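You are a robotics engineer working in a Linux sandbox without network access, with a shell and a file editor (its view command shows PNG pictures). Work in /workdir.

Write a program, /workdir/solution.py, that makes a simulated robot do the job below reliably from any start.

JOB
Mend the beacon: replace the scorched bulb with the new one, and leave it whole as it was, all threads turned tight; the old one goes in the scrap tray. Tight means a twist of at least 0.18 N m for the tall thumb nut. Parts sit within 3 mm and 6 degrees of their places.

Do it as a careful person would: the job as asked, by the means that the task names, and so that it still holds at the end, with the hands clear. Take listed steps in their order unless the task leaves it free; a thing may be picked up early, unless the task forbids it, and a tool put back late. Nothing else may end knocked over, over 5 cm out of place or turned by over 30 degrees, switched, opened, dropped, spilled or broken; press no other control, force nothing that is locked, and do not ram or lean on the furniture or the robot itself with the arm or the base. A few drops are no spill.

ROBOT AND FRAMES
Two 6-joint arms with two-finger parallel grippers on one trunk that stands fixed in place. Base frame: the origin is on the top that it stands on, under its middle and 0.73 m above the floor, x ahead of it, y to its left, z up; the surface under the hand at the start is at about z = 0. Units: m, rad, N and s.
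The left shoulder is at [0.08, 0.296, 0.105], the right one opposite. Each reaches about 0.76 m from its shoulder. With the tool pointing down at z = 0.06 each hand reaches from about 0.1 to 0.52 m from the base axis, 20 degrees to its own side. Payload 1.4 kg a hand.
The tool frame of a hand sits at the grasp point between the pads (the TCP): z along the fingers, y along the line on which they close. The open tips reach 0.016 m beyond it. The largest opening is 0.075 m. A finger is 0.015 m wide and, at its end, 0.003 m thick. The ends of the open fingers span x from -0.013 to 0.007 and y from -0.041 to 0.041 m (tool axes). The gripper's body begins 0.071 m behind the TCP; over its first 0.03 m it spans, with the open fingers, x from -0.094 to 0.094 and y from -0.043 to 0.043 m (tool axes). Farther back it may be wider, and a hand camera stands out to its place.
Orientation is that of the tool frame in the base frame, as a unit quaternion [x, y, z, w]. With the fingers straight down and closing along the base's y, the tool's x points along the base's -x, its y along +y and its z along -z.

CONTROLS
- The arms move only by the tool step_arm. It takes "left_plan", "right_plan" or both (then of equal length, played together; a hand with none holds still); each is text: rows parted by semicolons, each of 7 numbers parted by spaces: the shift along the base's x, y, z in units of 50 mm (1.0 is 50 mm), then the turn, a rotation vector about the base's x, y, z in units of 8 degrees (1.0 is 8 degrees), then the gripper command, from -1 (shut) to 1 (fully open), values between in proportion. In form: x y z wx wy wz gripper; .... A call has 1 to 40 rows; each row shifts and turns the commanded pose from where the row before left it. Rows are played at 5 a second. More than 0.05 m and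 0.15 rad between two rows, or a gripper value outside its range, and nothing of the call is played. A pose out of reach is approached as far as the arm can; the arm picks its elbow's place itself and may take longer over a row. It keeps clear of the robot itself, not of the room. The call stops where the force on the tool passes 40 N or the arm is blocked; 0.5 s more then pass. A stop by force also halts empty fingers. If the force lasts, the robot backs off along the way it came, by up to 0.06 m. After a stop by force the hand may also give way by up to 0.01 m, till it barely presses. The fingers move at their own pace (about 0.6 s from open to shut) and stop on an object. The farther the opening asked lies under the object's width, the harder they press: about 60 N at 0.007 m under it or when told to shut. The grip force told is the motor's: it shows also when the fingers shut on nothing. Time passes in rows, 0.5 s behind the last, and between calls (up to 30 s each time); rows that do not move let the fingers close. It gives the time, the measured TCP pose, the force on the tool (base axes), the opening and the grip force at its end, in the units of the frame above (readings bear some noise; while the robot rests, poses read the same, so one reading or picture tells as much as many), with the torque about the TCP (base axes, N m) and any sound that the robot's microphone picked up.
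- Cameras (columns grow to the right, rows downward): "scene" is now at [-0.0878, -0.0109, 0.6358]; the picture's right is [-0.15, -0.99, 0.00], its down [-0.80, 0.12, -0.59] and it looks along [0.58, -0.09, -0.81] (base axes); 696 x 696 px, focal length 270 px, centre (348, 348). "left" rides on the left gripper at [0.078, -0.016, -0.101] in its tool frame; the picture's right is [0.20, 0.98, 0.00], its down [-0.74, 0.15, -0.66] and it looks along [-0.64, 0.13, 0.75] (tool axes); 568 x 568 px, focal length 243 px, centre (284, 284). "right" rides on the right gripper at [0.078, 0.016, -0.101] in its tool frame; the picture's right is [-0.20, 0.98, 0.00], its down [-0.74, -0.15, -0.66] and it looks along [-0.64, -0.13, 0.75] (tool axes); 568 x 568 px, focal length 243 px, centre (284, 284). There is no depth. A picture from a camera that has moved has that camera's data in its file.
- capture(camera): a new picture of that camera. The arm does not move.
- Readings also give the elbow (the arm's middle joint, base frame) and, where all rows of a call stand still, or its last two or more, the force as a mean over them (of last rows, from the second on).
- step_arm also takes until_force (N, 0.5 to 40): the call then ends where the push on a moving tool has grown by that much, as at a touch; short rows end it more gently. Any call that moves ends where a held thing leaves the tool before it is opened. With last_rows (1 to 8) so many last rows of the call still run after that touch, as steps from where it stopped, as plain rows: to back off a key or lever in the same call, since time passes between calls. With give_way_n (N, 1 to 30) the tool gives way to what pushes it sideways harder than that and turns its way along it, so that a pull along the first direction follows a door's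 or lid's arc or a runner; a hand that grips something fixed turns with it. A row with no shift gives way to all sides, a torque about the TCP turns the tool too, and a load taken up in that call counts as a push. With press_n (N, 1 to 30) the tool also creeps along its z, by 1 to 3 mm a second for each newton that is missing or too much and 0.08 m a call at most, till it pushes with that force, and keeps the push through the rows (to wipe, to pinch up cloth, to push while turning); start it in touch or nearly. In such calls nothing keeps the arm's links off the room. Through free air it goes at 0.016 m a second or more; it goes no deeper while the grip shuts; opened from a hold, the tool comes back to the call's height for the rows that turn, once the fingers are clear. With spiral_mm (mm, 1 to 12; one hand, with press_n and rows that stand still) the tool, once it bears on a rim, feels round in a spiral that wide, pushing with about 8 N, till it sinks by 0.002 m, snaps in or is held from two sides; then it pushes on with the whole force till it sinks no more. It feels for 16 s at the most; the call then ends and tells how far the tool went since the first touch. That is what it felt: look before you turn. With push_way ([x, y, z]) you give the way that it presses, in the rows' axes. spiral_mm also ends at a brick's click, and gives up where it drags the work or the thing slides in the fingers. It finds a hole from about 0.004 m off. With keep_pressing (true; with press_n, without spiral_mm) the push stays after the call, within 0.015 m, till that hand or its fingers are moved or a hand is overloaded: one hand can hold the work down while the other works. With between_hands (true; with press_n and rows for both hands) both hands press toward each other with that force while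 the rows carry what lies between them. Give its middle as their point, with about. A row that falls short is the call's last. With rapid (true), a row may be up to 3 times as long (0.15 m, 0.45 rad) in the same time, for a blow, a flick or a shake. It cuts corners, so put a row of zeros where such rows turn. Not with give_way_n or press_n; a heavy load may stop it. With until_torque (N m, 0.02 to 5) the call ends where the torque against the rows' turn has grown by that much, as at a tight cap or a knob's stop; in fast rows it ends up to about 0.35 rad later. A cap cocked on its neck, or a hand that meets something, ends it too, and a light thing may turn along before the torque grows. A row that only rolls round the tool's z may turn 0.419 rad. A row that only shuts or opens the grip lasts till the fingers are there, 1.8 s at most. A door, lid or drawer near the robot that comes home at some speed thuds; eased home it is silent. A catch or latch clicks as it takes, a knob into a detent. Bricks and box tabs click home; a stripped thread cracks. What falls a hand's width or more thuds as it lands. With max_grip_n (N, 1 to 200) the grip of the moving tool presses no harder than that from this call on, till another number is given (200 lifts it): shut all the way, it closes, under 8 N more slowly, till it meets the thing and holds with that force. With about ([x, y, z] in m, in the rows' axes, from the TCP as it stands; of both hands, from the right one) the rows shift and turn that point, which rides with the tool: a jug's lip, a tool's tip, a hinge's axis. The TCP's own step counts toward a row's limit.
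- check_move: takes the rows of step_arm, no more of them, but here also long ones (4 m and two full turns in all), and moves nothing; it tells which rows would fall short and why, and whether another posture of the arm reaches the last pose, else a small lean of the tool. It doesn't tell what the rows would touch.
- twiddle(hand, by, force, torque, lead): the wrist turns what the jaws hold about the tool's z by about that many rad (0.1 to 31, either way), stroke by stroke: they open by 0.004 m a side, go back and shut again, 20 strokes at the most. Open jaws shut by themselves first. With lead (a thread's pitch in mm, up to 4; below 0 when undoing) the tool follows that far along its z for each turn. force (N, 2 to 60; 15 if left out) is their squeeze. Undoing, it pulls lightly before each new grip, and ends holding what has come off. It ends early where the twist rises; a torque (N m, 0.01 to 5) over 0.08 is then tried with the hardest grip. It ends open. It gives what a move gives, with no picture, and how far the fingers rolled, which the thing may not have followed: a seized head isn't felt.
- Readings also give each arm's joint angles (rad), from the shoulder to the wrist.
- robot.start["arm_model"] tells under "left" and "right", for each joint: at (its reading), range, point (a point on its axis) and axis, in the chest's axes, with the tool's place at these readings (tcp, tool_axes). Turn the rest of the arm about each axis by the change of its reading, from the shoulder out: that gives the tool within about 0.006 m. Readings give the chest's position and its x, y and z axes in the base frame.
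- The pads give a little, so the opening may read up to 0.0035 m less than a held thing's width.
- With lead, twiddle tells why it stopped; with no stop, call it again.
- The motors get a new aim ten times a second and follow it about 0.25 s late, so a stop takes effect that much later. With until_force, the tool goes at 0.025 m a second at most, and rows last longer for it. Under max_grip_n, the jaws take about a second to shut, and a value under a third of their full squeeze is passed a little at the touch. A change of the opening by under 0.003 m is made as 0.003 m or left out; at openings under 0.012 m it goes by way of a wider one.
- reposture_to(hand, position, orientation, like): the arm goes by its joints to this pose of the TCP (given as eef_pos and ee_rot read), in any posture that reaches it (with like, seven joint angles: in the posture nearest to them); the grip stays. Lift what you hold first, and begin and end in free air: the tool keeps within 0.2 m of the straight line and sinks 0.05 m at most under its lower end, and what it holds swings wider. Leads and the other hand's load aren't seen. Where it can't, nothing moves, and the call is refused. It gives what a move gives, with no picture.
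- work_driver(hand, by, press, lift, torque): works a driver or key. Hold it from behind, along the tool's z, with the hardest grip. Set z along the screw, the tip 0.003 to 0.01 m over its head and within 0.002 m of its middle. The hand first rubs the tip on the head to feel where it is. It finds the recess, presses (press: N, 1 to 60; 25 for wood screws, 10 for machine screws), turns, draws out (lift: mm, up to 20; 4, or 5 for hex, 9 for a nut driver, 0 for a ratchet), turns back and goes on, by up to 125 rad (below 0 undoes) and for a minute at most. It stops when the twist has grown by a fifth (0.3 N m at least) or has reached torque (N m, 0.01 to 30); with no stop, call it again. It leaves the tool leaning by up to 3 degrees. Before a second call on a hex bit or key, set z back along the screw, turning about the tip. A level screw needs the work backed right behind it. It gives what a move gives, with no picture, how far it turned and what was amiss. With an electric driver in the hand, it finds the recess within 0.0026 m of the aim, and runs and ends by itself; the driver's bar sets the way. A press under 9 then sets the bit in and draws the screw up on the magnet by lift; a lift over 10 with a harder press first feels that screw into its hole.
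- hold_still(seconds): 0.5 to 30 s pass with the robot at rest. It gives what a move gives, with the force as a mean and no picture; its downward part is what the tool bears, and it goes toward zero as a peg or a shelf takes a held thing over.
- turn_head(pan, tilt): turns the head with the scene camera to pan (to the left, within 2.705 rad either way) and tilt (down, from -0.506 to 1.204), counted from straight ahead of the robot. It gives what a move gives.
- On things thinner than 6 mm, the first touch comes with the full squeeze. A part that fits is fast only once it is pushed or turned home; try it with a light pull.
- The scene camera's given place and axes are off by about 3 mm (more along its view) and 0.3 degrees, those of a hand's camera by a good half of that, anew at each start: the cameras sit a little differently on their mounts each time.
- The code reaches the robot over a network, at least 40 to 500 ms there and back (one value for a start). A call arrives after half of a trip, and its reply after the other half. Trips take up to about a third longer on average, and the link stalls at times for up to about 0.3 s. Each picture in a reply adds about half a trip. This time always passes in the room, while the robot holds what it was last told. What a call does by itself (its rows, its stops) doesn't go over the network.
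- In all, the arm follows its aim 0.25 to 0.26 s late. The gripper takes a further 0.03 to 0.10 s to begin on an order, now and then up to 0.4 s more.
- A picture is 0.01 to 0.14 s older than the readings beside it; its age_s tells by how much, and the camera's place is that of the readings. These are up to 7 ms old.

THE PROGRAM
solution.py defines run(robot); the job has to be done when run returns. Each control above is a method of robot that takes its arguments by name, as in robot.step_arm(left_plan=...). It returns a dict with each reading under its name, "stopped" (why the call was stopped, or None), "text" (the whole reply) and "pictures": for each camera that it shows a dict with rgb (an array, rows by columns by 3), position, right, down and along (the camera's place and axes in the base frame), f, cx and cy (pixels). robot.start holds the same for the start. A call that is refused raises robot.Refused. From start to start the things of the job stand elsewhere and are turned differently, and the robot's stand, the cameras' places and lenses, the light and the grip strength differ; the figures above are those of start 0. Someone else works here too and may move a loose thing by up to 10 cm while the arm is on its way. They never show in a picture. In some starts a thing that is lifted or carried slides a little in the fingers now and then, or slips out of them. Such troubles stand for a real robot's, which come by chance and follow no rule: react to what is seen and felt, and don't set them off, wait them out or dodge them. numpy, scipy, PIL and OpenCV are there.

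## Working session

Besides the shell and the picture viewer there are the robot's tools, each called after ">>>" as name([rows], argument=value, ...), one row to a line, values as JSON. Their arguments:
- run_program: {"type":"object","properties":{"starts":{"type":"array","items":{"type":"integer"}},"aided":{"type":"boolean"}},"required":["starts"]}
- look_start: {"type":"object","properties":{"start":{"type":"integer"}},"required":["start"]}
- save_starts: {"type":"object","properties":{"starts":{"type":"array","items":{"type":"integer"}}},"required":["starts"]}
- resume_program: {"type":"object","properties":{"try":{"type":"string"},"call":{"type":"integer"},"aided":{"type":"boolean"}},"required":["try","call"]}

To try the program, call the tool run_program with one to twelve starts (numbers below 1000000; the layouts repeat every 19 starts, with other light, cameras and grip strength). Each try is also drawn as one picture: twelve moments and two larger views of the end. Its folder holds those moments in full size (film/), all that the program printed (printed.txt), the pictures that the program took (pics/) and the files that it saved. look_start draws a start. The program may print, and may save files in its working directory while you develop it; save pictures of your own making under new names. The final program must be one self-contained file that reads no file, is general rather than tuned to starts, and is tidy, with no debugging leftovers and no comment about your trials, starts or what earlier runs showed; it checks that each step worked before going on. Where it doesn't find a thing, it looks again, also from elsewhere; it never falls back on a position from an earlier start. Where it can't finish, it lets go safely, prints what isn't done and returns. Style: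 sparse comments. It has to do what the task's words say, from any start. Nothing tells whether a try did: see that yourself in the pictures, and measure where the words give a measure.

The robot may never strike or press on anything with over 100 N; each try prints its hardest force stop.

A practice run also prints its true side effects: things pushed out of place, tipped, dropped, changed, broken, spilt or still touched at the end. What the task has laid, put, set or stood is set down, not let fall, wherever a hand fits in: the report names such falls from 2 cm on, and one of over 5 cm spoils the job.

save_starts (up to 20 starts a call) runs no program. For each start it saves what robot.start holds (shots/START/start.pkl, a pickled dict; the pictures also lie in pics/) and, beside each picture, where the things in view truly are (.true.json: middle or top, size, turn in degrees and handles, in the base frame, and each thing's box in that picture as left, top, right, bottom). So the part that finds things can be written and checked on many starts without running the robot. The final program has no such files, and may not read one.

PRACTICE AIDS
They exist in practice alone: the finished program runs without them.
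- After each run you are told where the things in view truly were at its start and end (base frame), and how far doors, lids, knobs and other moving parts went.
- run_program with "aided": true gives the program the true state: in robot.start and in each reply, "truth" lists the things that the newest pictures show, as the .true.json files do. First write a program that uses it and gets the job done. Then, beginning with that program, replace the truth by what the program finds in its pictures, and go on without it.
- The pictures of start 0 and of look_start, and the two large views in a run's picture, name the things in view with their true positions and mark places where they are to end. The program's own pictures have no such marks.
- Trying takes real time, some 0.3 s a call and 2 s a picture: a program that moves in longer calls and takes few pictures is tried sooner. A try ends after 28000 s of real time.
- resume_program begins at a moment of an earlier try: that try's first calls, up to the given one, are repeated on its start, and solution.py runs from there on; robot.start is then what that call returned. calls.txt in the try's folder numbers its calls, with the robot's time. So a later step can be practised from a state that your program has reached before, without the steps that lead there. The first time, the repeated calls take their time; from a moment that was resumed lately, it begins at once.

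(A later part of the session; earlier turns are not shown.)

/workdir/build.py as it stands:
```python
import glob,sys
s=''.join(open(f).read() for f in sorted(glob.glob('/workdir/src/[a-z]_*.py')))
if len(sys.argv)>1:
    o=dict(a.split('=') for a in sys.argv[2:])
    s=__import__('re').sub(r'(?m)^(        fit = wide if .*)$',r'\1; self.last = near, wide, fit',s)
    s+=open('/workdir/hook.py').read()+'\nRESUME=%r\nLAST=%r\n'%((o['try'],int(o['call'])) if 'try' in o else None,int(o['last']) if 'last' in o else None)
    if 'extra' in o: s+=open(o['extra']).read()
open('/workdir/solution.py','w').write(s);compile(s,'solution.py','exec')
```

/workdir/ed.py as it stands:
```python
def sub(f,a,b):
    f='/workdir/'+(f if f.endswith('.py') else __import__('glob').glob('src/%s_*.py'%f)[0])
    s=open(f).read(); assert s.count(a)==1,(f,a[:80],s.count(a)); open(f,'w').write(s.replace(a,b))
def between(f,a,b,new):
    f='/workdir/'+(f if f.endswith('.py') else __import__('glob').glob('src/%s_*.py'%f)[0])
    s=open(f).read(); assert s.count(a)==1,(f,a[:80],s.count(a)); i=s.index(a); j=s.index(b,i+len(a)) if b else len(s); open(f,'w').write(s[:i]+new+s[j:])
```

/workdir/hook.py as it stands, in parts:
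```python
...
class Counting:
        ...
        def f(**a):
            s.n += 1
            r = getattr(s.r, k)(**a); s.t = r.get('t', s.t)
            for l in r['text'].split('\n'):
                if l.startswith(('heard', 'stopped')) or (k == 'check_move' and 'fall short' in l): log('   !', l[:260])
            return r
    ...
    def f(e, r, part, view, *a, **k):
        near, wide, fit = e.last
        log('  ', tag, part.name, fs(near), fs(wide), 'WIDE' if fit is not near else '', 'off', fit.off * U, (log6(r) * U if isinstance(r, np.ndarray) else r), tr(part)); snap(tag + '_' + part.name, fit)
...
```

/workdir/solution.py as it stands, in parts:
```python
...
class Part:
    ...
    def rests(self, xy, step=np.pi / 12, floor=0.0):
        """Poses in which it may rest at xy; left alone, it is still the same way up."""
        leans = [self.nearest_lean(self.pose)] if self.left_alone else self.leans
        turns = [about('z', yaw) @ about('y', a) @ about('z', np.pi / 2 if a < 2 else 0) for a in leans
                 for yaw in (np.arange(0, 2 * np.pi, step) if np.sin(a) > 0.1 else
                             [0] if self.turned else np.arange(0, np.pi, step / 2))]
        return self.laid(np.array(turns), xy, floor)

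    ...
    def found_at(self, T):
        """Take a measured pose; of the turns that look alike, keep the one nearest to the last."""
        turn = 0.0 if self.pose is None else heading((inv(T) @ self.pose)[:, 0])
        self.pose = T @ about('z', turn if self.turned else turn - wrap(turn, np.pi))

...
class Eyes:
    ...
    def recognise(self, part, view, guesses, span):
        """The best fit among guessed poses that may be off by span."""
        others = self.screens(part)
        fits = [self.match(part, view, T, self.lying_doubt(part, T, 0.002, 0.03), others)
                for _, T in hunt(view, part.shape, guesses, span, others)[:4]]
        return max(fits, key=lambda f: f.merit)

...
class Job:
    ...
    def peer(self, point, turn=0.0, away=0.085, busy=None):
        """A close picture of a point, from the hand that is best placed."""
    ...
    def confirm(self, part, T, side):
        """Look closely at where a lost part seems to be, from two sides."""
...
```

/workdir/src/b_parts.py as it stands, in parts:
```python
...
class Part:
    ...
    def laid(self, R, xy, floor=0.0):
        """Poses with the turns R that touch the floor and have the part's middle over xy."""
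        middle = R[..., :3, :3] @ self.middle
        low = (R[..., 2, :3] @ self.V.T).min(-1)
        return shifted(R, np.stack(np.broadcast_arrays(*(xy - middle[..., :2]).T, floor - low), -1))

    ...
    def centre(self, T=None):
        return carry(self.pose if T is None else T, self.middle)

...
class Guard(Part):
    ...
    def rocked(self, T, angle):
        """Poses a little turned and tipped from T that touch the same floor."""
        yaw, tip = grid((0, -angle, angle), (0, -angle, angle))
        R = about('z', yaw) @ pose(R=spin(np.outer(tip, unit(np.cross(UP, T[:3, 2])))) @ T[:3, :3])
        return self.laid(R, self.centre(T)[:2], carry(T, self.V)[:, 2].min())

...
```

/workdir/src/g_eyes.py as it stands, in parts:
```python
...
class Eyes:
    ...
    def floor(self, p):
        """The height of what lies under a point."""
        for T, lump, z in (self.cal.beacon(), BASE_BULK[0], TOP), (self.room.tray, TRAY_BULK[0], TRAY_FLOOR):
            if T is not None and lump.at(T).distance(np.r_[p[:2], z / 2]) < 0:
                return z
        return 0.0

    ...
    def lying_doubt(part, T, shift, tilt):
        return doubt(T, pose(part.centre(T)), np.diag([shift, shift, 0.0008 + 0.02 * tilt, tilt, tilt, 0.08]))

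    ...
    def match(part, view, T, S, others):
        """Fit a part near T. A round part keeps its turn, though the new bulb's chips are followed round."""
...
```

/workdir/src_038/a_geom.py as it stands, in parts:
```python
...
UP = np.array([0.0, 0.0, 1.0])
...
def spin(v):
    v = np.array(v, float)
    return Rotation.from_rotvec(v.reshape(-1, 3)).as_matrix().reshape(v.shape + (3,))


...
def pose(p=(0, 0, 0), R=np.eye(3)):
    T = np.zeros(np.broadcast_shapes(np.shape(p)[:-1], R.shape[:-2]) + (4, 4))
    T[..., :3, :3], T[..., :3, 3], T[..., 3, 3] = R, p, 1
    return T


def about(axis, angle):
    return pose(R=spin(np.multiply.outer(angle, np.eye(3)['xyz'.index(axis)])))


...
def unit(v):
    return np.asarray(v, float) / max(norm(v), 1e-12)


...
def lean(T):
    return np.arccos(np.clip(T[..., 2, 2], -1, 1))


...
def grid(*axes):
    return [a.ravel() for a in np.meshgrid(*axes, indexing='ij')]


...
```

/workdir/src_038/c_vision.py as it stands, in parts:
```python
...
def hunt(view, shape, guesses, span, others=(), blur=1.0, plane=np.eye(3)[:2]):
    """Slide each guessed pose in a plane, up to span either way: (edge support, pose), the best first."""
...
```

```bash
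cd /workdir && cat > /tmp/p6.py <<'EOF'
from ed import *
between('b', "    def rocked(self, T, angle):", "        return self.laid(R, self.centre(T)[:2], carry", '''    def rocked(self, T, angle):
        """Poses a little turned, tipped and rolled from T that touch the same floor."""
        yaw, tip, roll = angle * np.array(grid(*[(0, -1, 1)] * 3))
        R = about('z', yaw) @ pose(R=spin(np.outer(tip, unit(np.cross(UP, T[:3, 2])))) @ T[:3, :3]) @ about('z', roll)
''')
between('g', "        found = hunt(view, part.shape, guesses, span, others)[:4]\n", "        return max(fits", '''        found = hunt(view, part.shape, guesses, span, others)
        if isinstance(part, Guard) and any(lean(T) > 0.6 for _, T in found[:2]):
            for angle, few in (0.1, 10), (0.07, 5), (0.035, 4):
                found = sorted((hunt(view, part.shape, part.rocked(T, angle), 0.005, others)[0] if lean(T) > 0.6
                                else (support, T) for support, T in found[:few]), key=lambda f: -f[0])
        fits = [self.match(part, view, T, self.lying_doubt(part, T, 0.002, 0.03), others) for _, T in found[:4]]
''')
EOF
PYTHONPATH=. python /tmp/p6.py; sed -i "s/^for run in .*/for run in sys.argv[2:]:/" t_cf.py; export OMP_NUM_THREADS=1; R="runs/038_start112 runs/038_start110 runs/035_start108 runs/035_start115"; (timeout 560 python t_cf.py 0 $R > p_a.txt 2>&1 & timeout 560 python t_cf.py 1 $R > p_b.txt 2>&1; wait); cat p_a.txt p_b.txt | sort | cut -c1-200; sed -n '/^def scores/,/^def spread/p' src/c_vision.py
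```

```text
035 | 108 | 0148 | True | 1/110 | (147 0.41 58) ar0.29 [ 43. -45.  12.] 55/110 | (142 0.37 43) ar0.31 [ 42. -47.  12.] 60/110 | 33s
035 | 108 | 0168 | False | 1/110 | (93 0.35 23) ar0.34 [ 32. -11.   7.] 127/110 | (161 0.42 71) ar0.28 [ 42. -18.  14.] 53/110 | 41s
035 | 108 | 0172 | False | 1/110 | (162 0.43 60) ar0.31 [ 50. -24.  10.] 67/110 | 21s
035 | 108 | 0464 | False | 1/99 | (130 0.30 13) ar0.26 [-26.   8.  16.] 63/99 | 10s
035 | 108 | 0467 | False | 1/99 | (34 0.14 -22) ar0.13 [-84. -10.   1.] 114/99 | 24s
035 | 115 | 0172 | True | 102/101 | (323 0.75 183) ar0.74 [0. 0. 1.] 101/101 | (262 0.67 145) ar0.54 [-0. -0.  1.] 102/101 | 36s
035 | 115 | 0188 | True | 133/101 | (59 0.43 20) ar0.36 [49. -8. 12.] 1/101 | (95 0.44 35) ar0.42 [43. -3.  8.] 133/101 | 16s
038 | 110 | 0126 | True | 100/98 | (275 0.65 144) ar0.62 [-1.  2.  0.] 98/98 | (285 0.72 147) ar0.66 [-1.  2.  1.] 98/98 | 29s
038 | 110 | 0156 | True | 99/101 | (258 0.69 132) ar0.61 [-2.  1.  1.] 101/101 | (227 0.48 61) ar0.42 [-2.  2.  2.] 99/101 | 35s
038 | 112 | 0204 | True | 132/75 | (233 0.54 116) ar0.35 [ 1. -0. -2.] 84/75 | (225 0.54 112) ar0.42 [ 1.  3. -1.] 80/75 | 31s
038 | 112 | 0216 | False | 132/75 | (120 0.29 16) ar0.27 [  4. -72.  31.] 127/75 | 22s
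038 | 112 | 0218 | True | 134/75 | (240 0.55 129) ar0.50 [ 2. -1. -2.] 83/75 | (263 0.70 146) ar0.62 [2. 0. 1.] 75/75 | 33s
038 | 112 | 0237 | False | 134/75 | (179 0.44 77) ar0.34 [11.  1. -3.] 81/75 | (221 0.56 113) ar0.51 [1. 1. 2.] 70/75 | 32s
def scores(view, P, n, kind, blur, cap=0.1):
    """Mean edge support of outline points P (hypotheses by points by 3, world) with picture normals n."""
    uv = view.pixel(P)
    seen = view.inside(uv)
    ij = np.clip(np.round(uv).astype(int), 0, view.rgb.shape[0] - 1)
    g = -(view.slopes(blur)[ij[..., 1], ij[..., 0]] * n[..., None, :]).sum(-1)
    s = strength(kind, g)
    return (s / (np.abs(s) + cap) * seen).sum(-1) / max(len(kind), 1)


def swing(view, shape, T, span, others=()):
    """Best start for a fit among small swings of the camera, up to span pixels."""
    P, n, kind, _ = outline(view, shape, T, others, step=5, hide=False)
    Pc = carry(inv(view.T) @ T, P)
    line = np.arange(-span, span + 0.1, 2) / view.f
    turns = spin(np.transpose(grid(line, line, np.radians([-5, -2.5, 0, 2.5, 5]) if span > 12 else [0])))
    s = np.concatenate([scores(view, carry(view.T, Pc @ R.swapaxes(1, 2)), n, kind, 1.3)
                        for R in np.array_split(turns, 1 + len(turns) // 500)])
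    return view.T @ pose(R=turns[s.argmax()]) @ inv(view.T) @ T


def hunt(view, shape, guesses, span, others=(), blur=1.0, plane=np.eye(3)[:2]):
    """Slide each guessed pose in a plane, up to span either way: (edge support, pose), the best first."""
    step = max(1.1 * blur * norm(guesses[0][:3, 3] - view.T[:3, 3]) / view.f, span / 40)
    line = np.arange(-int(span / step), int(span / step) + 1) * step
    shifts = np.transpose(grid(line, line)) @ plane
    found = []
    for T in guesses:
        P, n, kind, _ = outline(view, shape, T, others, step=2, hide=False)
        k = slice(0, None, 1 + len(P) // 120)
        s = scores(view, carry(T, P[k]) + shifts[:, None], n[k], kind[k], blur)
        if shape[0].kind == 'bulb':
            s = 0.7 * s + speckle(view, T, shifts).max(1)
        found.append((s.max(), shifted(T, shifts[s.argmax()])))
    return sorted(found, key=lambda f: -f[0])


def peaks(measure, size, count, least):
    """Pixels where a picture-sized measure, blurred by size, is highest."""
    soft = cv2.GaussianBlur(measure.astype(np.float32), (0, 0), size)
    rows, columns = np.nonzero((soft >= cv2.dilate(soft, np.ones((2 * int(2 * size) + 1,) * 2))) & (soft > least))
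    return np.c_[columns, rows][np.argsort(-soft[rows, columns])[:count]]


def spread(*sigmas):
```

```bash
cd /workdir && cat > /tmp/p7.py <<'EOF'
from ed import *
between('i', "    def confirm(self, part, T, side):", "        part.found_at(T)\n", '''    def confirm(self, part, T, side):
        """Look closely at where a lost part seems to be, from two sides."""
        eyes, p, best = self.eyes, part.centre(T), 0
        for turn, span in ((0.5, 0.022), (-0.6, 0.008)):
            view = self.peer(p, turn + side / 2)
            if view is None:
                return False
            fit = eyes.recognise(part, view, [T] + list(part.rests(p[:2], floor=eyes.floor(p), propped=True)), span)
            if fit.all_round < 0.32 or fit.merit < 14:
                return False
            T, p, best = fit.T, part.centre(fit.T), max(best, fit.merit)
        # The many wires of a lying guard match stray edges easily.
        if part is self.guard and lean(T) > 0.6 and best < 80:
            return False
''')
EOF
PYTHONPATH=. python /tmp/p7.py && python build.py && awk 'length>120{print FILENAME":"FNR": "length}' solution.py; wc -l solution.py; grep -n '#' solution.py | cut -c1-150; grep -n 'open(\|pickle\|truth\|^import\|^from' solution.py; python -m pyflakes solution.py 2>&1 | head; sed -n 1,22p solution.py; sed -n '/^class Guard/,/^def make_parts/p' solution.py; cp solution.py final_039.py; cp -r src src_039
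```

```text
2143 solution.py
26:# ---------------------------------------------------------------- poses
120:# ---------------------------------------------------------------- shapes
198:# ---------------------------------------------------------------- the things of the job
256:        self.slack = max(0.012, 0.27 * self.radius)  # room for sliding down in the fingers
386:# ---------------------------------------------------------------- outlines in pictures
614:# ---------------------------------------------------------------- the arms
694:            # What a wrist offset adds to the reach is made up for at the foot.
921:# ---------------------------------------------------------------- keeping clear
1068:# ---------------------------------------------------------------- finding things
1335:# ---------------------------------------------------------------- choosing hands, grips and places
1385:            # Off-centre grips reach a part that lies close to something.
1534:# ---------------------------------------------------------------- the job
1540:TIGHT = 0.44  # N m as read: the 0.18 asked for, with room for the friction and noise in the reading
1552:    # ---- moving about
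1642:    # ---- looking
1704:        # The many wires of a lying guard match stray edges easily.
1748:    # ---- taking and putting down
1762:            # The fingers hide most of a lying guard, which the search has only just measured.
1905:                # This low, the beacon's edges show through the diffuser and mislead the eye.
1997:    # ---- the nuts
2105:    # ---- the whole
2:import contextlib
3:import copy
5:import cv2
6:import numpy as np
7:from scipy.ndimage import map_coordinates
8:from scipy.spatial import ConvexHull
9:from scipy.spatial.transform import Rotation
python3.13: No module named pyflakes
"""Mend the beacon: take it apart, swap the bulb, and build it up again."""
import contextlib
import copy

import cv2
import numpy as np
from scipy.ndimage import map_coordinates
from scipy.spatial import ConvexHull
from scipy.spatial.transform import Rotation

inv = np.linalg.inv
norm = np.linalg.norm
HANDS = ('left', 'right')
UP = np.array([0.0, 0.0, 1.0])
FULL = 0.075


class Trouble(Exception):
    """The job cannot go on."""


class Setback(Exception):
class Guard(Part):
    """The guard is best held by two of its wires, since its knob gives the fingers little to hold."""

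    props = np.radians([62, 75, 88, 113])

    def rocked(self, T, angle):
        """Poses a little turned, tipped and rolled from T that touch the same floor."""
        yaw, tip, roll = angle * np.array(grid(*[(0, -1, 1)] * 3))
        R = about('z', yaw) @ pose(R=spin(np.outer(tip, unit(np.cross(UP, T[:3, 2])))) @ T[:3, :3]) @ about('z', roll)
        return self.laid(R, self.centre(T)[:2], carry(T, self.V)[:, 2].min())

    def held_by_wires(self, down):
        """Tool poses, with their costs, across the cage if it stands, on its two upper wires if it lies."""
        if self.upright():
            yaw, tilt = grid((np.arange(4) + 0.5) * np.pi / 2, self.tilt + TOP_TILTS)
            return pose(0.044 * UP) @ facing(yaw, tilt) @ pose(-0.004 * UP), 1.2 * np.abs(tilt - self.tilt)
        yaw, tilt = grid((0, np.pi), SIDE_TILTS)
        top = about('z', down - wrap(down, np.pi / 2)) @ pose((-CAGE, 0, 0.045))
        return top @ facing(yaw, tilt), 0 * tilt

    def pinched(self, grip):
        if carry(grip, 0.016 * UP)[2] > 0.059:
            return super().pinched(grip)
        point, across = carry(grip, 0.004 * UP), grip[:3, 1]
        return point - point[:2] @ across[:2] * across, round(2 * CAGE * np.abs(across[:2]).sum() + 0.0026, 4)


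def make_parts():
```

>>> run_program(starts=[1024,1025,1026,1027,1028,1029,1030,1031,1032,1033,1034,1035])

```text
start 1024: the program ran to its end; ended at 1380 s after 446 calls; force stops 0; side effects: none; picture: runs/039_start1024/film.png
truly, at the start (base frame, m): red lens middle [0.34, -0.04, 0.055], turned -90.0 degrees; wire guard middle [0.34, -0.04, 0.067], turned -90.0 degrees; new bulb middle [0.432, -0.029, 0.01], turned 85.0 degrees; tall thumb nut middle [0.34, 0.024, 0.049], turned -90.0 degrees; tall thumb nut middle [0.34, -0.104, 0.049], turned -90.0 degrees; scrap tray inside top [0.45, -0.24, 0.004], turned -90.0 degrees; standby battery middle [0.44, 0.355, 0.029], turned -90.0 degrees; scrap tray middle [0.45, -0.24, 0.013], turned -90.0 degrees; red clamp bar middle [0.325, 0.375, 0.005], turned -90.0 degrees; standby battery middle [0.44, 0.415, 0.029], turned -90.0 degrees; clear fuse cover middle [0.235, 0.38, 0.015], turned -90.0 degrees; brass thumb nut middle [0.235, 0.54, 0.009], turned 90.0 degrees; leaflet middle [0.617, -0.049, 0.133], turned -91.0 degrees; leaflet middle [0.629, 0.65, 0.133], turned -90.0 degrees
truly, at the end (base frame, m): red lens middle [0.339, -0.04, 0.055], turned -90.0 degrees; wire guard middle [0.341, -0.041, 0.067], turned -90.0 degrees; tall thumb nut middle [0.34, 0.024, 0.049], turned 112.0 degrees; tall thumb nut middle [0.34, -0.104, 0.049], turned -9.0 degrees; scorched bulb middle [0.453, -0.242, 0.024], turned -22.0 degrees; scrap tray inside top [0.45, -0.24, 0.004], turned -90.0 degrees; clear fuse cover middle [0.235, 0.38, 0.015], turned -90.0 degrees; red clamp bar middle [0.325, 0.375, 0.005], turned -90.0 degrees; brass thumb nut middle [0.235, 0.48, 0.009], turned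 90.0 degrees; standby battery middle [0.44, 0.355, 0.029], turned -90.0 degrees; standby battery middle [0.44, 0.415, 0.029], turned -90.0 degrees; scrap tray middle [0.45, -0.24, 0.013], turned -90.0 degrees; brass thumb nut middle [0.235, 0.54, 0.009], turned 90.0 degrees
bring the new bulb to the table: the new bulb has moved
bring the new bulb to the table: the new bulb has moved
The beacon is mended.

start 1025: the program ran to its end; ended at 1464 s after 448 calls; force stops 0; side effects: none; picture: runs/039_start1025/film.png
truly, at the start (base frame, m): red lens middle [0.24, 0.01, 0.055], turned -90.0 degrees; wire guard middle [0.24, 0.01, 0.067], turned -90.0 degrees; new bulb middle [0.168, 0.071, 0.01], turned 33.0 degrees; tall thumb nut middle [0.24, 0.074, 0.049], turned -90.0 degrees; tall thumb nut middle [0.24, -0.054, 0.049], turned -90.0 degrees; scrap tray inside top [0.35, -0.19, 0.004], turned -90.0 degrees; scrap tray middle [0.35, -0.19, 0.013], turned -90.0 degrees; standby battery middle [0.34, 0.405, 0.029], turned -90.0 degrees; red clamp bar middle [0.225, 0.425, 0.005], turned -90.0 degrees; standby battery middle [0.34, 0.465, 0.029], turned -90.0 degrees; leaflet middle [0.429, 0.119, 0.133], turned -89.0 degrees; clear fuse cover middle [0.135, 0.43, 0.015], turned -90.0 degrees; brass thumb nut middle [0.135, 0.53, 0.009], turned 90.0 degrees; brass thumb nut middle [0.135, 0.59, 0.009], turned 90.0 degrees
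truly, at the end (base frame, m): red lens middle [0.241, 0.01, 0.055], turned -90.0 degrees; wire guard middle [0.239, 0.009, 0.067], turned -90.0 degrees; tall thumb nut middle [0.24, 0.074, 0.049], turned 141.0 degrees; tall thumb nut middle [0.24, -0.054, 0.049], turned 68.0 degrees; scorched bulb middle [0.355, -0.193, 0.024], turned -20.0 degrees; scrap tray inside top [0.35, -0.19, 0.004], turned -90.0 degrees; standby battery middle [0.34, 0.405, 0.029], turned -90.0 degrees; red clamp bar middle [0.225, 0.425, 0.005], turned -90.0 degrees; clear fuse cover middle [0.135, 0.43, 0.015], turned -90.0 degrees; scrap tray middle [0.35, -0.19, 0.013], turned -90.0 degrees; standby battery middle [0.34, 0.465, 0.029], turned -90.0 degrees; leaflet middle [0.429, 0.119, 0.133], turned -89.0 degrees; brass thumb nut middle [0.135, 0.53, 0.009], turned 90.0 degrees; brass thumb nut middle [0.135, 0.59, 0.009], turned 90.0 degrees
bring the new bulb to the table: the new bulb is no longer there
The beacon is mended.

start 1026: the program ran to its end; ended at 993 s after 350 calls; force stops 0; side effects: none; picture: runs/039_start1026/film.png
truly, at the start (base frame, m): red lens middle [0.24, 0.01, 0.055], turned -90.0 degrees; wire guard middle [0.24, 0.01, 0.067], turned -90.0 degrees; new bulb middle [0.155, 0.144, 0.01], turned -122.0 degrees; tall thumb nut middle [0.24, 0.074, 0.049], turned -90.0 degrees; tall thumb nut middle [0.24, -0.054, 0.049], turned -90.0 degrees; scrap tray inside top [0.29, -0.131, 0.004], turned -157.0 degrees; leaflet middle [0.481, 0.07, 0.133], turned -92.0 degrees; standby battery middle [0.34, 0.405, 0.029], turned -90.0 degrees; scrap tray middle [0.29, -0.131, 0.013], turned -157.0 degrees; standby battery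 middle [0.34, 0.465, 0.029], turned -90.0 degrees; red clamp bar middle [0.225, 0.425, 0.005], turned -90.0 degrees; clear fuse cover middle [0.135, 0.43, 0.015], turned -90.0 degrees; brass thumb nut middle [0.135, 0.53, 0.009], turned 90.0 degrees
truly, at the end (base frame, m): clear diffuser middle [0.239, 0.011, 0.052], turned -90.0 degrees; red lens middle [0.301, 0.345, 0.027], turned 9.0 degrees; wire guard middle [0.096, 0.102, 0.036], turned -47.0 degrees; new bulb middle [0.24, 0.01, 0.048], turned 27.0 degrees; tall thumb nut middle [0.337, -0.241, 0.014], turned -179.0 degrees; tall thumb nut middle [0.297, 0.18, 0.014], turned -51.0 degrees; scorched bulb middle [0.296, -0.131, 0.024], turned -5.0 degrees; scrap tray inside top [0.29, -0.131, 0.004], turned -157.0 degrees; standby battery middle [0.34, 0.405, 0.029], turned -90.0 degrees; red clamp bar middle [0.225, 0.425, 0.005], turned -90.0 degrees; scrap tray middle [0.29, -0.131, 0.013], turned -157.0 degrees; clear fuse cover middle [0.135, 0.43, 0.015], turned -90.0 degrees; standby battery middle [0.34, 0.465, 0.029], turned -90.0 degrees; leaflet middle [0.481, 0.07, 0.133], turned -92.0 degrees; brass thumb nut middle [0.135, 0.53, 0.009], turned 90.0 degrees; brass thumb nut middle [0.135, 0.59, 0.009], turned 90.0 degrees
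bring the lens to the seat: the lens is no longer there
bring the lens to the seat: no hand can take the lens as it lies
Stopped: the lens is not to be seen. Not done: fit the lens, fit the guard, fit and tighten a thumb nut, fit and tighten a thumb nut, withdraw the hands.

start 1027: the program ran to its end; ended at 1245 s after 435 calls; force stops 0; side effects: none; picture: runs/039_start1027/film.png
truly, at the start (base frame, m): red lens middle [0.29, 0.01, 0.055], turned -90.0 degrees; wire guard middle [0.29, 0.01, 0.067], turned -90.0 degrees; new bulb middle [0.205, 0.045, 0.01], turned 131.0 degrees; tall thumb nut middle [0.29, 0.074, 0.049], turned -90.0 degrees; tall thumb nut middle [0.29, -0.054, 0.049], turned -90.0 degrees; scrap tray inside top [0.266, -0.147, 0.004], turned 168.0 degrees; standby battery middle [0.39, 0.405, 0.029], turned -90.0 degrees; standby battery middle [0.39, 0.465, 0.029], turned -90.0 degrees; red clamp bar middle [0.275, 0.425, 0.005], turned -90.0 degrees; scrap tray middle [0.266, -0.147, 0.013], turned 168.0 degrees; clear fuse cover middle [0.185, 0.43, 0.015], turned -90.0 degrees; leaflet middle [0.488, 0.026, 0.133], turned -91.0 degrees; brass thumb nut middle [0.185, 0.53, 0.009], turned 90.0 degrees; leaflet middle [0.579, 0.7, 0.133], turned -90.0 degrees
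truly, at the end (base frame, m): red lens middle [0.29, 0.01, 0.055], turned -84.0 degrees; wire guard middle [0.29, 0.009, 0.067], turned -89.0 degrees; tall thumb nut middle [0.29, 0.074, 0.049], turned -88.0 degrees; tall thumb nut middle [0.29, -0.054, 0.049], turned -45.0 degrees; scorched bulb middle [0.27, -0.146, 0.024], turned -55.0 degrees; scrap tray inside top [0.266, -0.147, 0.004], turned 168.0 degrees; clear fuse cover middle [0.185, 0.43, 0.015], turned -90.0 degrees; red clamp bar middle [0.275, 0.425, 0.005], turned -90.0 degrees; scrap tray middle [0.266, -0.147, 0.013], turned 168.0 degrees; standby battery middle [0.39, 0.405, 0.029], turned -90.0 degrees; standby battery middle [0.39, 0.465, 0.029], turned -90.0 degrees; brass thumb nut middle [0.185, 0.53, 0.009], turned 90.0 degrees; leaflet middle [0.488, 0.026, 0.133], turned -91.0 degrees
bring the new bulb to the table: the grip on the new bulb reads 0.0000 m
The beacon is mended.

start 1028: the program ran to its end; ended at 1113 s after 397 calls; force stops 0; side effects: none; picture: runs/039_start1028/film.png
truly, at the start (base frame, m): red lens middle [0.24, 0.01, 0.055], turned -90.0 degrees; wire guard middle [0.24, 0.01, 0.067], turned -90.0 degrees; new bulb middle [0.161, -0.125, 0.01], turned -11.0 degrees; tall thumb nut middle [0.24, 0.074, 0.049], turned -90.0 degrees; tall thumb nut middle [0.24, -0.054, 0.049], turned -90.0 degrees; scrap tray inside top [0.35, -0.19, 0.004], turned -90.0 degrees; standby battery middle [0.34, 0.405, 0.029], turned -90.0 degrees; scrap tray middle [0.35, -0.19, 0.013], turned -90.0 degrees; standby battery middle [0.34, 0.465, 0.029], turned -90.0 degrees; red clamp bar middle [0.225, 0.425, 0.005], turned -90.0 degrees; clear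 fuse cover middle [0.135, 0.43, 0.015], turned -90.0 degrees; leaflet middle [0.516, -0.007, 0.133], turned -89.0 degrees; brass thumb nut middle [0.135, 0.53, 0.009], turned 90.0 degrees; leaflet middle [0.529, 0.7, 0.133], turned -90.0 degrees
truly, at the end (base frame, m): red lens middle [0.24, 0.009, 0.055], turned -91.0 degrees; wire guard middle [0.239, 0.011, 0.067], turned -90.0 degrees; tall thumb nut middle [0.24, 0.074, 0.049], turned 131.0 degrees; tall thumb nut middle [0.24, -0.054, 0.049], turned -63.0 degrees; scorched bulb middle [0.357, -0.192, 0.024], turned -30.0 degrees; scrap tray inside top [0.35, -0.19, 0.004], turned -90.0 degrees; standby battery middle [0.34, 0.405, 0.029], turned -90.0 degrees; red clamp bar middle [0.225, 0.425, 0.005], turned -90.0 degrees; clear fuse cover middle [0.135, 0.43, 0.015], turned -90.0 degrees; scrap tray middle [0.35, -0.19, 0.013], turned -90.0 degrees; standby battery middle [0.34, 0.465, 0.029], turned -90.0 degrees; brass thumb nut middle [0.135, 0.53, 0.009], turned 90.0 degrees; leaflet middle [0.516, -0.007, 0.133], turned -89.0 degrees
The beacon is mended.

start 1029: the program ran to its end; ended at 1233 s after 431 calls; force stops 0; side effects: none; picture: runs/039_start1029/film.png
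truly, at the start (base frame, m): red lens middle [0.163, 0.106, 0.055], turned -45.0 degrees; wire guard middle [0.163, 0.106, 0.067], turned -45.0 degrees; new bulb middle [0.29, 0.156, 0.01], turned 176.0 degrees; tall thumb nut middle [0.117, 0.151, 0.049], turned -45.0 degrees; tall thumb nut middle [0.208, 0.061, 0.049], turned -45.0 degrees; scrap tray inside top [0.382, 0.042, 0.004], turned -45.0 degrees; leaflet middle [0.389, 0.267, 0.133], turned -47.0 degrees; scrap tray middle [0.382, 0.042, 0.013], turned -45.0 degrees; standby battery middle [-0.046, 0.456, 0.029], turned -45.0 degrees
truly, at the end (base frame, m): red lens middle [0.163, 0.105, 0.055], turned -46.0 degrees; wire guard middle [0.163, 0.105, 0.067], turned -45.0 degrees; tall thumb nut middle [0.117, 0.151, 0.049], turned -148.0 degrees; tall thumb nut middle [0.208, 0.061, 0.049], turned -15.0 degrees; scorched bulb middle [0.389, 0.045, 0.024], turned -37.0 degrees; scrap tray inside top [0.382, 0.042, 0.004], turned -45.0 degrees; leaflet middle [0.389, 0.267, 0.133], turned -47.0 degrees; scrap tray middle [0.382, 0.042, 0.013], turned -45.0 degrees; standby battery middle [-0.046, 0.456, 0.029], turned -45.0 degrees; standby battery middle [-0.088, 0.499, 0.029], turned -45.0 degrees
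bring the new bulb to the table: the right hand cannot reach that far
The beacon is mended.

start 1030: the program ran to its end; ended at 1304 s after 428 calls; force stops 0; side effects: none; picture: runs/039_start1030/film.png
truly, at the start (base frame, m): red lens middle [0.163, 0.106, 0.055], turned -45.0 degrees; wire guard middle [0.163, 0.106, 0.067], turned -45.0 degrees; new bulb middle [0.084, 0.043, 0.01], turned 72.0 degrees; tall thumb nut middle [0.117, 0.151, 0.049], turned -45.0 degrees; tall thumb nut middle [0.208, 0.061, 0.049], turned -45.0 degrees; scrap tray inside top [0.382, 0.042, 0.004], turned -45.0 degrees; leaflet middle [0.351, 0.301, 0.133], turned -45.0 degrees; scrap tray middle [0.382, 0.042, 0.013], turned -45.0 degrees; standby battery middle [-0.046, 0.456, 0.029], turned -45.0 degrees
truly, at the end (base frame, m): red lens middle [0.162, 0.106, 0.055], turned -45.0 degrees; wire guard middle [0.163, 0.105, 0.067], turned -45.0 degrees; tall thumb nut middle [0.117, 0.151, 0.049], turned -75.0 degrees; tall thumb nut middle [0.208, 0.061, 0.049], turned -29.0 degrees; scorched bulb middle [0.381, 0.045, 0.024], turned -38.0 degrees; scrap tray inside top [0.382, 0.042, 0.004], turned -45.0 degrees; leaflet middle [0.351, 0.301, 0.133], turned -45.0 degrees; standby battery middle [-0.046, 0.456, 0.029], turned -45.0 degrees; scrap tray middle [0.382, 0.042, 0.013], turned -45.0 degrees; standby battery middle [-0.088, 0.499, 0.029], turned -45.0 degrees
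The beacon is mended.

start 1031: the program ran to its end; ended at 1230 s after 437 calls; force stops 0; side effects: none; picture: runs/039_start1031/film.png
truly, at the start (base frame, m): red lens middle [0.34, 0.01, 0.055], turned -90.0 degrees; wire guard middle [0.34, 0.01, 0.067], turned -90.0 degrees; new bulb middle [0.169, 0.005, 0.01], turned 11.0 degrees; tall thumb nut middle [0.34, 0.074, 0.049], turned -90.0 degrees; tall thumb nut middle [0.34, -0.054, 0.049], turned -90.0 degrees; scrap tray inside top [0.45, -0.19, 0.004], turned -90.0 degrees; standby battery middle [0.44, 0.405, 0.029], turned -90.0 degrees; scrap tray middle [0.45, -0.19, 0.013], turned -90.0 degrees; red clamp bar middle [0.325, 0.425, 0.005], turned -90.0 degrees; standby battery middle [0.44, 0.465, 0.029], turned -90.0 degrees; clear fuse cover middle [0.235, 0.43, 0.015], turned -90.0 degrees; brass thumb nut middle [0.235, 0.53, 0.009], turned 90.0 degrees; leaflet middle [0.626, 0.041, 0.133], turned -91.0 degrees; brass thumb nut middle [0.235, 0.59, 0.009], turned 90.0 degrees
truly, at the end (base frame, m): red lens middle [0.34, 0.01, 0.055], turned -94.0 degrees; wire guard middle [0.339, 0.011, 0.067], turned -90.0 degrees; tall thumb nut middle [0.34, 0.074, 0.049], turned -174.0 degrees; tall thumb nut middle [0.34, -0.054, 0.049], turned -9.0 degrees; scorched bulb middle [0.457, -0.199, 0.024], turned -16.0 degrees; scrap tray inside top [0.45, -0.19, 0.004], turned -90.0 degrees; clear fuse cover middle [0.235, 0.43, 0.015], turned -90.0 degrees; red clamp bar middle [0.325, 0.425, 0.005], turned -90.0 degrees; standby battery middle [0.44, 0.405, 0.029], turned -90.0 degrees; brass thumb nut middle [0.235, 0.53, 0.009], turned 90.0 degrees; scrap tray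 middle [0.45, -0.19, 0.013], turned -90.0 degrees; standby battery middle [0.44, 0.465, 0.029], turned -90.0 degrees; brass thumb nut middle [0.235, 0.59, 0.009], turned 90.0 degrees
The beacon is mended.

start 1032: the program ran to its end; ended at 1284 s after 438 calls; force stops 0; side effects: none; picture: runs/039_start1032/film.png
truly, at the start (base frame, m): red lens middle [0.29, 0.01, 0.055], turned -90.0 degrees; wire guard middle [0.29, 0.01, 0.067], turned -90.0 degrees; new bulb middle [0.235, 0.061, 0.01], turned 101.0 degrees; tall thumb nut middle [0.29, 0.074, 0.049], turned -90.0 degrees; tall thumb nut middle [0.29, -0.054, 0.049], turned -90.0 degrees; scrap tray inside top [0.4, -0.19, 0.004], turned -90.0 degrees; scrap tray middle [0.4, -0.19, 0.013], turned -90.0 degrees; leaflet middle [0.529, 0.112, 0.133], turned -77.0 degrees; standby battery middle [0.39, 0.405, 0.029], turned -90.0 degrees; red clamp bar middle [0.275, 0.425, 0.005], turned -90.0 degrees; standby battery middle [0.39, 0.465, 0.029], turned -90.0 degrees; clear fuse cover middle [0.185, 0.43, 0.015], turned -90.0 degrees; brass thumb nut middle [0.185, 0.53, 0.009], turned 90.0 degrees
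truly, at the end (base frame, m): red lens middle [0.289, 0.009, 0.055], turned -89.0 degrees; wire guard middle [0.29, 0.009, 0.067], turned -89.0 degrees; tall thumb nut middle [0.29, 0.074, 0.049], turned -110.0 degrees; tall thumb nut middle [0.29, -0.054, 0.049], turned -67.0 degrees; scorched bulb middle [0.399, -0.19, 0.024], turned -22.0 degrees; scrap tray inside top [0.4, -0.19, 0.004], turned -90.0 degrees; clear fuse cover middle [0.185, 0.43, 0.015], turned -90.0 degrees; red clamp bar middle [0.275, 0.425, 0.005], turned -90.0 degrees; standby battery middle [0.39, 0.405, 0.029], turned -90.0 degrees; scrap tray middle [0.4, -0.19, 0.013], turned -90.0 degrees; standby battery middle [0.39, 0.465, 0.029], turned -90.0 degrees; brass thumb nut middle [0.185, 0.53, 0.009], turned 90.0 degrees; leaflet middle [0.529, 0.112, 0.133], turned -77.0 degrees
The beacon is mended.

start 1033: the program ran to its end; ended at 1203 s after 422 calls; force stops 0; side effects: none; picture: runs/039_start1033/film.png
truly, at the start (base frame, m): red lens middle [0.24, -0.04, 0.055], turned -90.0 degrees; wire guard middle [0.24, -0.04, 0.067], turned -90.0 degrees; new bulb middle [0.111, -0.016, 0.01], turned -155.0 degrees; tall thumb nut middle [0.24, 0.024, 0.049], turned -90.0 degrees; tall thumb nut middle [0.24, -0.104, 0.049], turned -90.0 degrees; scrap tray inside top [0.35, -0.24, 0.004], turned -90.0 degrees; scrap tray middle [0.35, -0.24, 0.013], turned -90.0 degrees; standby battery middle [0.34, 0.355, 0.029], turned -90.0 degrees; standby battery middle [0.34, 0.415, 0.029], turned -90.0 degrees; red clamp bar middle [0.225, 0.375, 0.005], turned -90.0 degrees; brass thumb nut middle [0.135, 0.48, 0.009], turned 90.0 degrees; leaflet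 middle [0.459, 0.06, 0.133], turned -85.0 degrees; brass thumb nut middle [0.135, 0.54, 0.009], turned 90.0 degrees; leaflet middle [0.529, 0.65, 0.133], turned -90.0 degrees
truly, at the end (base frame, m): red lens middle [0.24, -0.04, 0.055], turned -90.0 degrees; wire guard middle [0.241, -0.04, 0.067], turned -90.0 degrees; tall thumb nut middle [0.24, 0.024, 0.049], turned 117.0 degrees; tall thumb nut middle [0.24, -0.104, 0.049], turned 42.0 degrees; scorched bulb middle [0.353, -0.246, 0.024], turned -30.0 degrees; scrap tray inside top [0.35, -0.24, 0.004], turned -90.0 degrees; standby battery middle [0.34, 0.355, 0.029], turned -90.0 degrees; red clamp bar middle [0.225, 0.375, 0.005], turned -90.0 degrees; clear fuse cover middle [0.135, 0.38, 0.015], turned -90.0 degrees; scrap tray middle [0.35, -0.24, 0.013], turned -90.0 degrees; standby battery middle [0.34, 0.415, 0.029], turned -90.0 degrees; brass thumb nut middle [0.135, 0.48, 0.009], turned 90.0 degrees; brass thumb nut middle [0.135, 0.54, 0.009], turned 90.0 degrees; leaflet middle [0.459, 0.06, 0.133], turned -85.0 degrees
The beacon is mended.

start 1034: the program ran to its end; ended at 1225 s after 427 calls; force stops 0; side effects: none; picture: runs/039_start1034/film.png
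truly, at the start (base frame, m): red lens middle [0.24, 0.01, 0.055], turned -90.0 degrees; wire guard middle [0.24, 0.01, 0.067], turned -90.0 degrees; new bulb middle [0.331, 0.21, 0.01], turned -94.0 degrees; tall thumb nut middle [0.24, 0.074, 0.049], turned -90.0 degrees; tall thumb nut middle [0.24, -0.054, 0.049], turned -90.0 degrees; scrap tray inside top [0.35, -0.19, 0.004], turned -90.0 degrees; standby battery middle [0.34, 0.405, 0.029], turned -90.0 degrees; scrap tray middle [0.35, -0.19, 0.013], turned -90.0 degrees; standby battery middle [0.34, 0.465, 0.029], turned -90.0 degrees; red clamp bar middle [0.225, 0.425, 0.005], turned -90.0 degrees; clear fuse cover middle [0.135, 0.43, 0.015], turned -90.0 degrees; leaflet middle [0.529, 0.01, 0.133], turned -90.0 degrees; brass thumb nut middle [0.135, 0.53, 0.009], turned 90.0 degrees; brass thumb nut middle [0.135, 0.59, 0.009], turned 90.0 degrees; leaflet middle [0.529, 0.7, 0.133], turned -90.0 degrees
truly, at the end (base frame, m): red lens middle [0.239, 0.011, 0.055], turned -90.0 degrees; wire guard middle [0.24, 0.011, 0.067], turned -90.0 degrees; tall thumb nut middle [0.24, 0.074, 0.049], turned 166.0 degrees; tall thumb nut middle [0.24, -0.054, 0.049], turned -65.0 degrees; scorched bulb middle [0.358, -0.193, 0.024], turned -21.0 degrees; scrap tray inside top [0.35, -0.19, 0.004], turned -90.0 degrees; standby battery middle [0.34, 0.405, 0.029], turned -90.0 degrees; red clamp bar middle [0.225, 0.425, 0.005], turned -90.0 degrees; clear fuse cover middle [0.135, 0.43, 0.015], turned -90.0 degrees; scrap tray middle [0.35, -0.19, 0.013], turned -90.0 degrees; standby battery middle [0.34, 0.465, 0.029], turned -90.0 degrees; brass thumb nut middle [0.135, 0.53, 0.009], turned 90.0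 degrees; brass thumb nut middle [0.135, 0.59, 0.009], turned 90.0 degrees; leaflet middle [0.529, 0.01, 0.133], turned -90.0 degrees
bring the new bulb to the table: the new bulb has moved
bring the thumb nut to the seat: the thumb nut is no longer there
The beacon is mended.

start 1035: the program ran to its end; ended at 1115 s after 394 calls; force stops 0; side effects: none; picture: runs/039_start1035/film.png
truly, at the start (base frame, m): red lens middle [0.24, 0.01, 0.055], turned -90.0 degrees; wire guard middle [0.24, 0.01, 0.067], turned -90.0 degrees; new bulb middle [0.134, 0.185, 0.01], turned -110.0 degrees; tall thumb nut middle [0.24, 0.074, 0.049], turned -90.0 degrees; tall thumb nut middle [0.24, -0.054, 0.049], turned -90.0 degrees; scrap tray inside top [0.35, -0.19, 0.004], turned -90.0 degrees; standby battery middle [0.34, 0.405, 0.029], turned -90.0 degrees; scrap tray middle [0.35, -0.19, 0.013], turned -90.0 degrees; leaflet middle [0.411, 0.138, 0.133], turned -95.0 degrees; red clamp bar middle [0.225, 0.425, 0.005], turned -90.0 degrees; standby battery middle [0.34, 0.465, 0.029], turned -90.0 degrees; clear fuse cover middle [0.135, 0.43, 0.015], turned -90.0 degrees; brass thumb nut middle [0.135, 0.53, 0.009], turned 90.0 degrees; brass thumb nut middle [0.135, 0.59, 0.009], turned 90.0 degrees
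truly, at the end (base frame, m): red lens middle [0.24, 0.009, 0.055], turned -91.0 degrees; wire guard middle [0.24, 0.01, 0.067], turned -90.0 degrees; tall thumb nut middle [0.24, 0.074, 0.049], turned 144.0 degrees; tall thumb nut middle [0.24, -0.054, 0.049], turned -59.0 degrees; scorched bulb middle [0.356, -0.183, 0.024], turned -29.0 degrees; scrap tray inside top [0.35, -0.19, 0.004], turned -90.0 degrees; standby battery middle [0.34, 0.405, 0.029], turned -90.0 degrees; red clamp bar middle [0.225, 0.425, 0.005], turned -90.0 degrees; clear fuse cover middle [0.135, 0.43, 0.015], turned -90.0 degrees; leaflet middle [0.411, 0.138, 0.133], turned -95.0 degrees; scrap tray middle [0.35, -0.19, 0.013], turned -90.0 degrees; standby battery middle [0.34, 0.465, 0.029], turned -90.0 degrees; brass thumb nut middle [0.135, 0.53, 0.009], turned 90.0 degrees; brass thumb nut middle [0.135, 0.59, 0.009], turned 90.0 degrees
The beacon is mended.
```

```bash
cd /workdir; cat t_pics.py; ls runs/039_start1026/pics | grep png | tail -42 | tr '\n' ' '; sed -n '225,275p' runs/039_start1026/calls.txt | cut -c1-60 | grep -n capture | head -30
```

```text
import cv2,sys,glob
from dbg import tile
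run=sys.argv[1]; ims=[];nm=[]
for n in sys.argv[2:]:
    f=glob.glob('runs/%s/pics/%03d_*.png'%(run,int(n)))[0]; im=cv2.imread(f)[...,::-1]
    ims.append(im if 'scene' in f else im[:400][::-1,::-1]); nm.append(f.split('/')[-1])
tile(ims,cols=3,size=480,names=nm)
308_left.png 310_left.png 312_left.png 315_scene.png 317_left.png 319_left.png 321_left.png 323_left.png 325_left.png 327_left.png 330_left.png 332_left.png 335_right.png 337_right.png 339_right.png 341_right.png 343_scene.png 345_left.png 347_left.png 349_left.png 351_left.png 353_left.png 355_left.png 357_left.png 360_left.png 363_right.png 365_right.png 367_right.png 369_right.png 371_right.png 373_scene.png 375_left.png 377_left.png 379_left.png 381_left.png 383_left.png 385_left.png 387_left.png 389_left.png 392_left.png 394_left.png 396_left.png 2:226 656.1 s capture
5:229 663.0 s capture
11:235 673.0 s capture
14:238 678.6 s capture
18:242 685.7 s capture
20:244 690.4 s capture
22:246 693.9 s capture
28:252 701.6 s capture
30:254 705.6 s capture
33:257 711.9 s capture
35:259 716.2 s capture
37:261 719.7 s capture
39:263 724.5 s capture
41:265 727.7 s capture
43:267 730.9 s capture
45:269 734.4 s capture
47:271 740.3 s capture
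49:273 744.7 s capture
51:275 751.1 s capture
```

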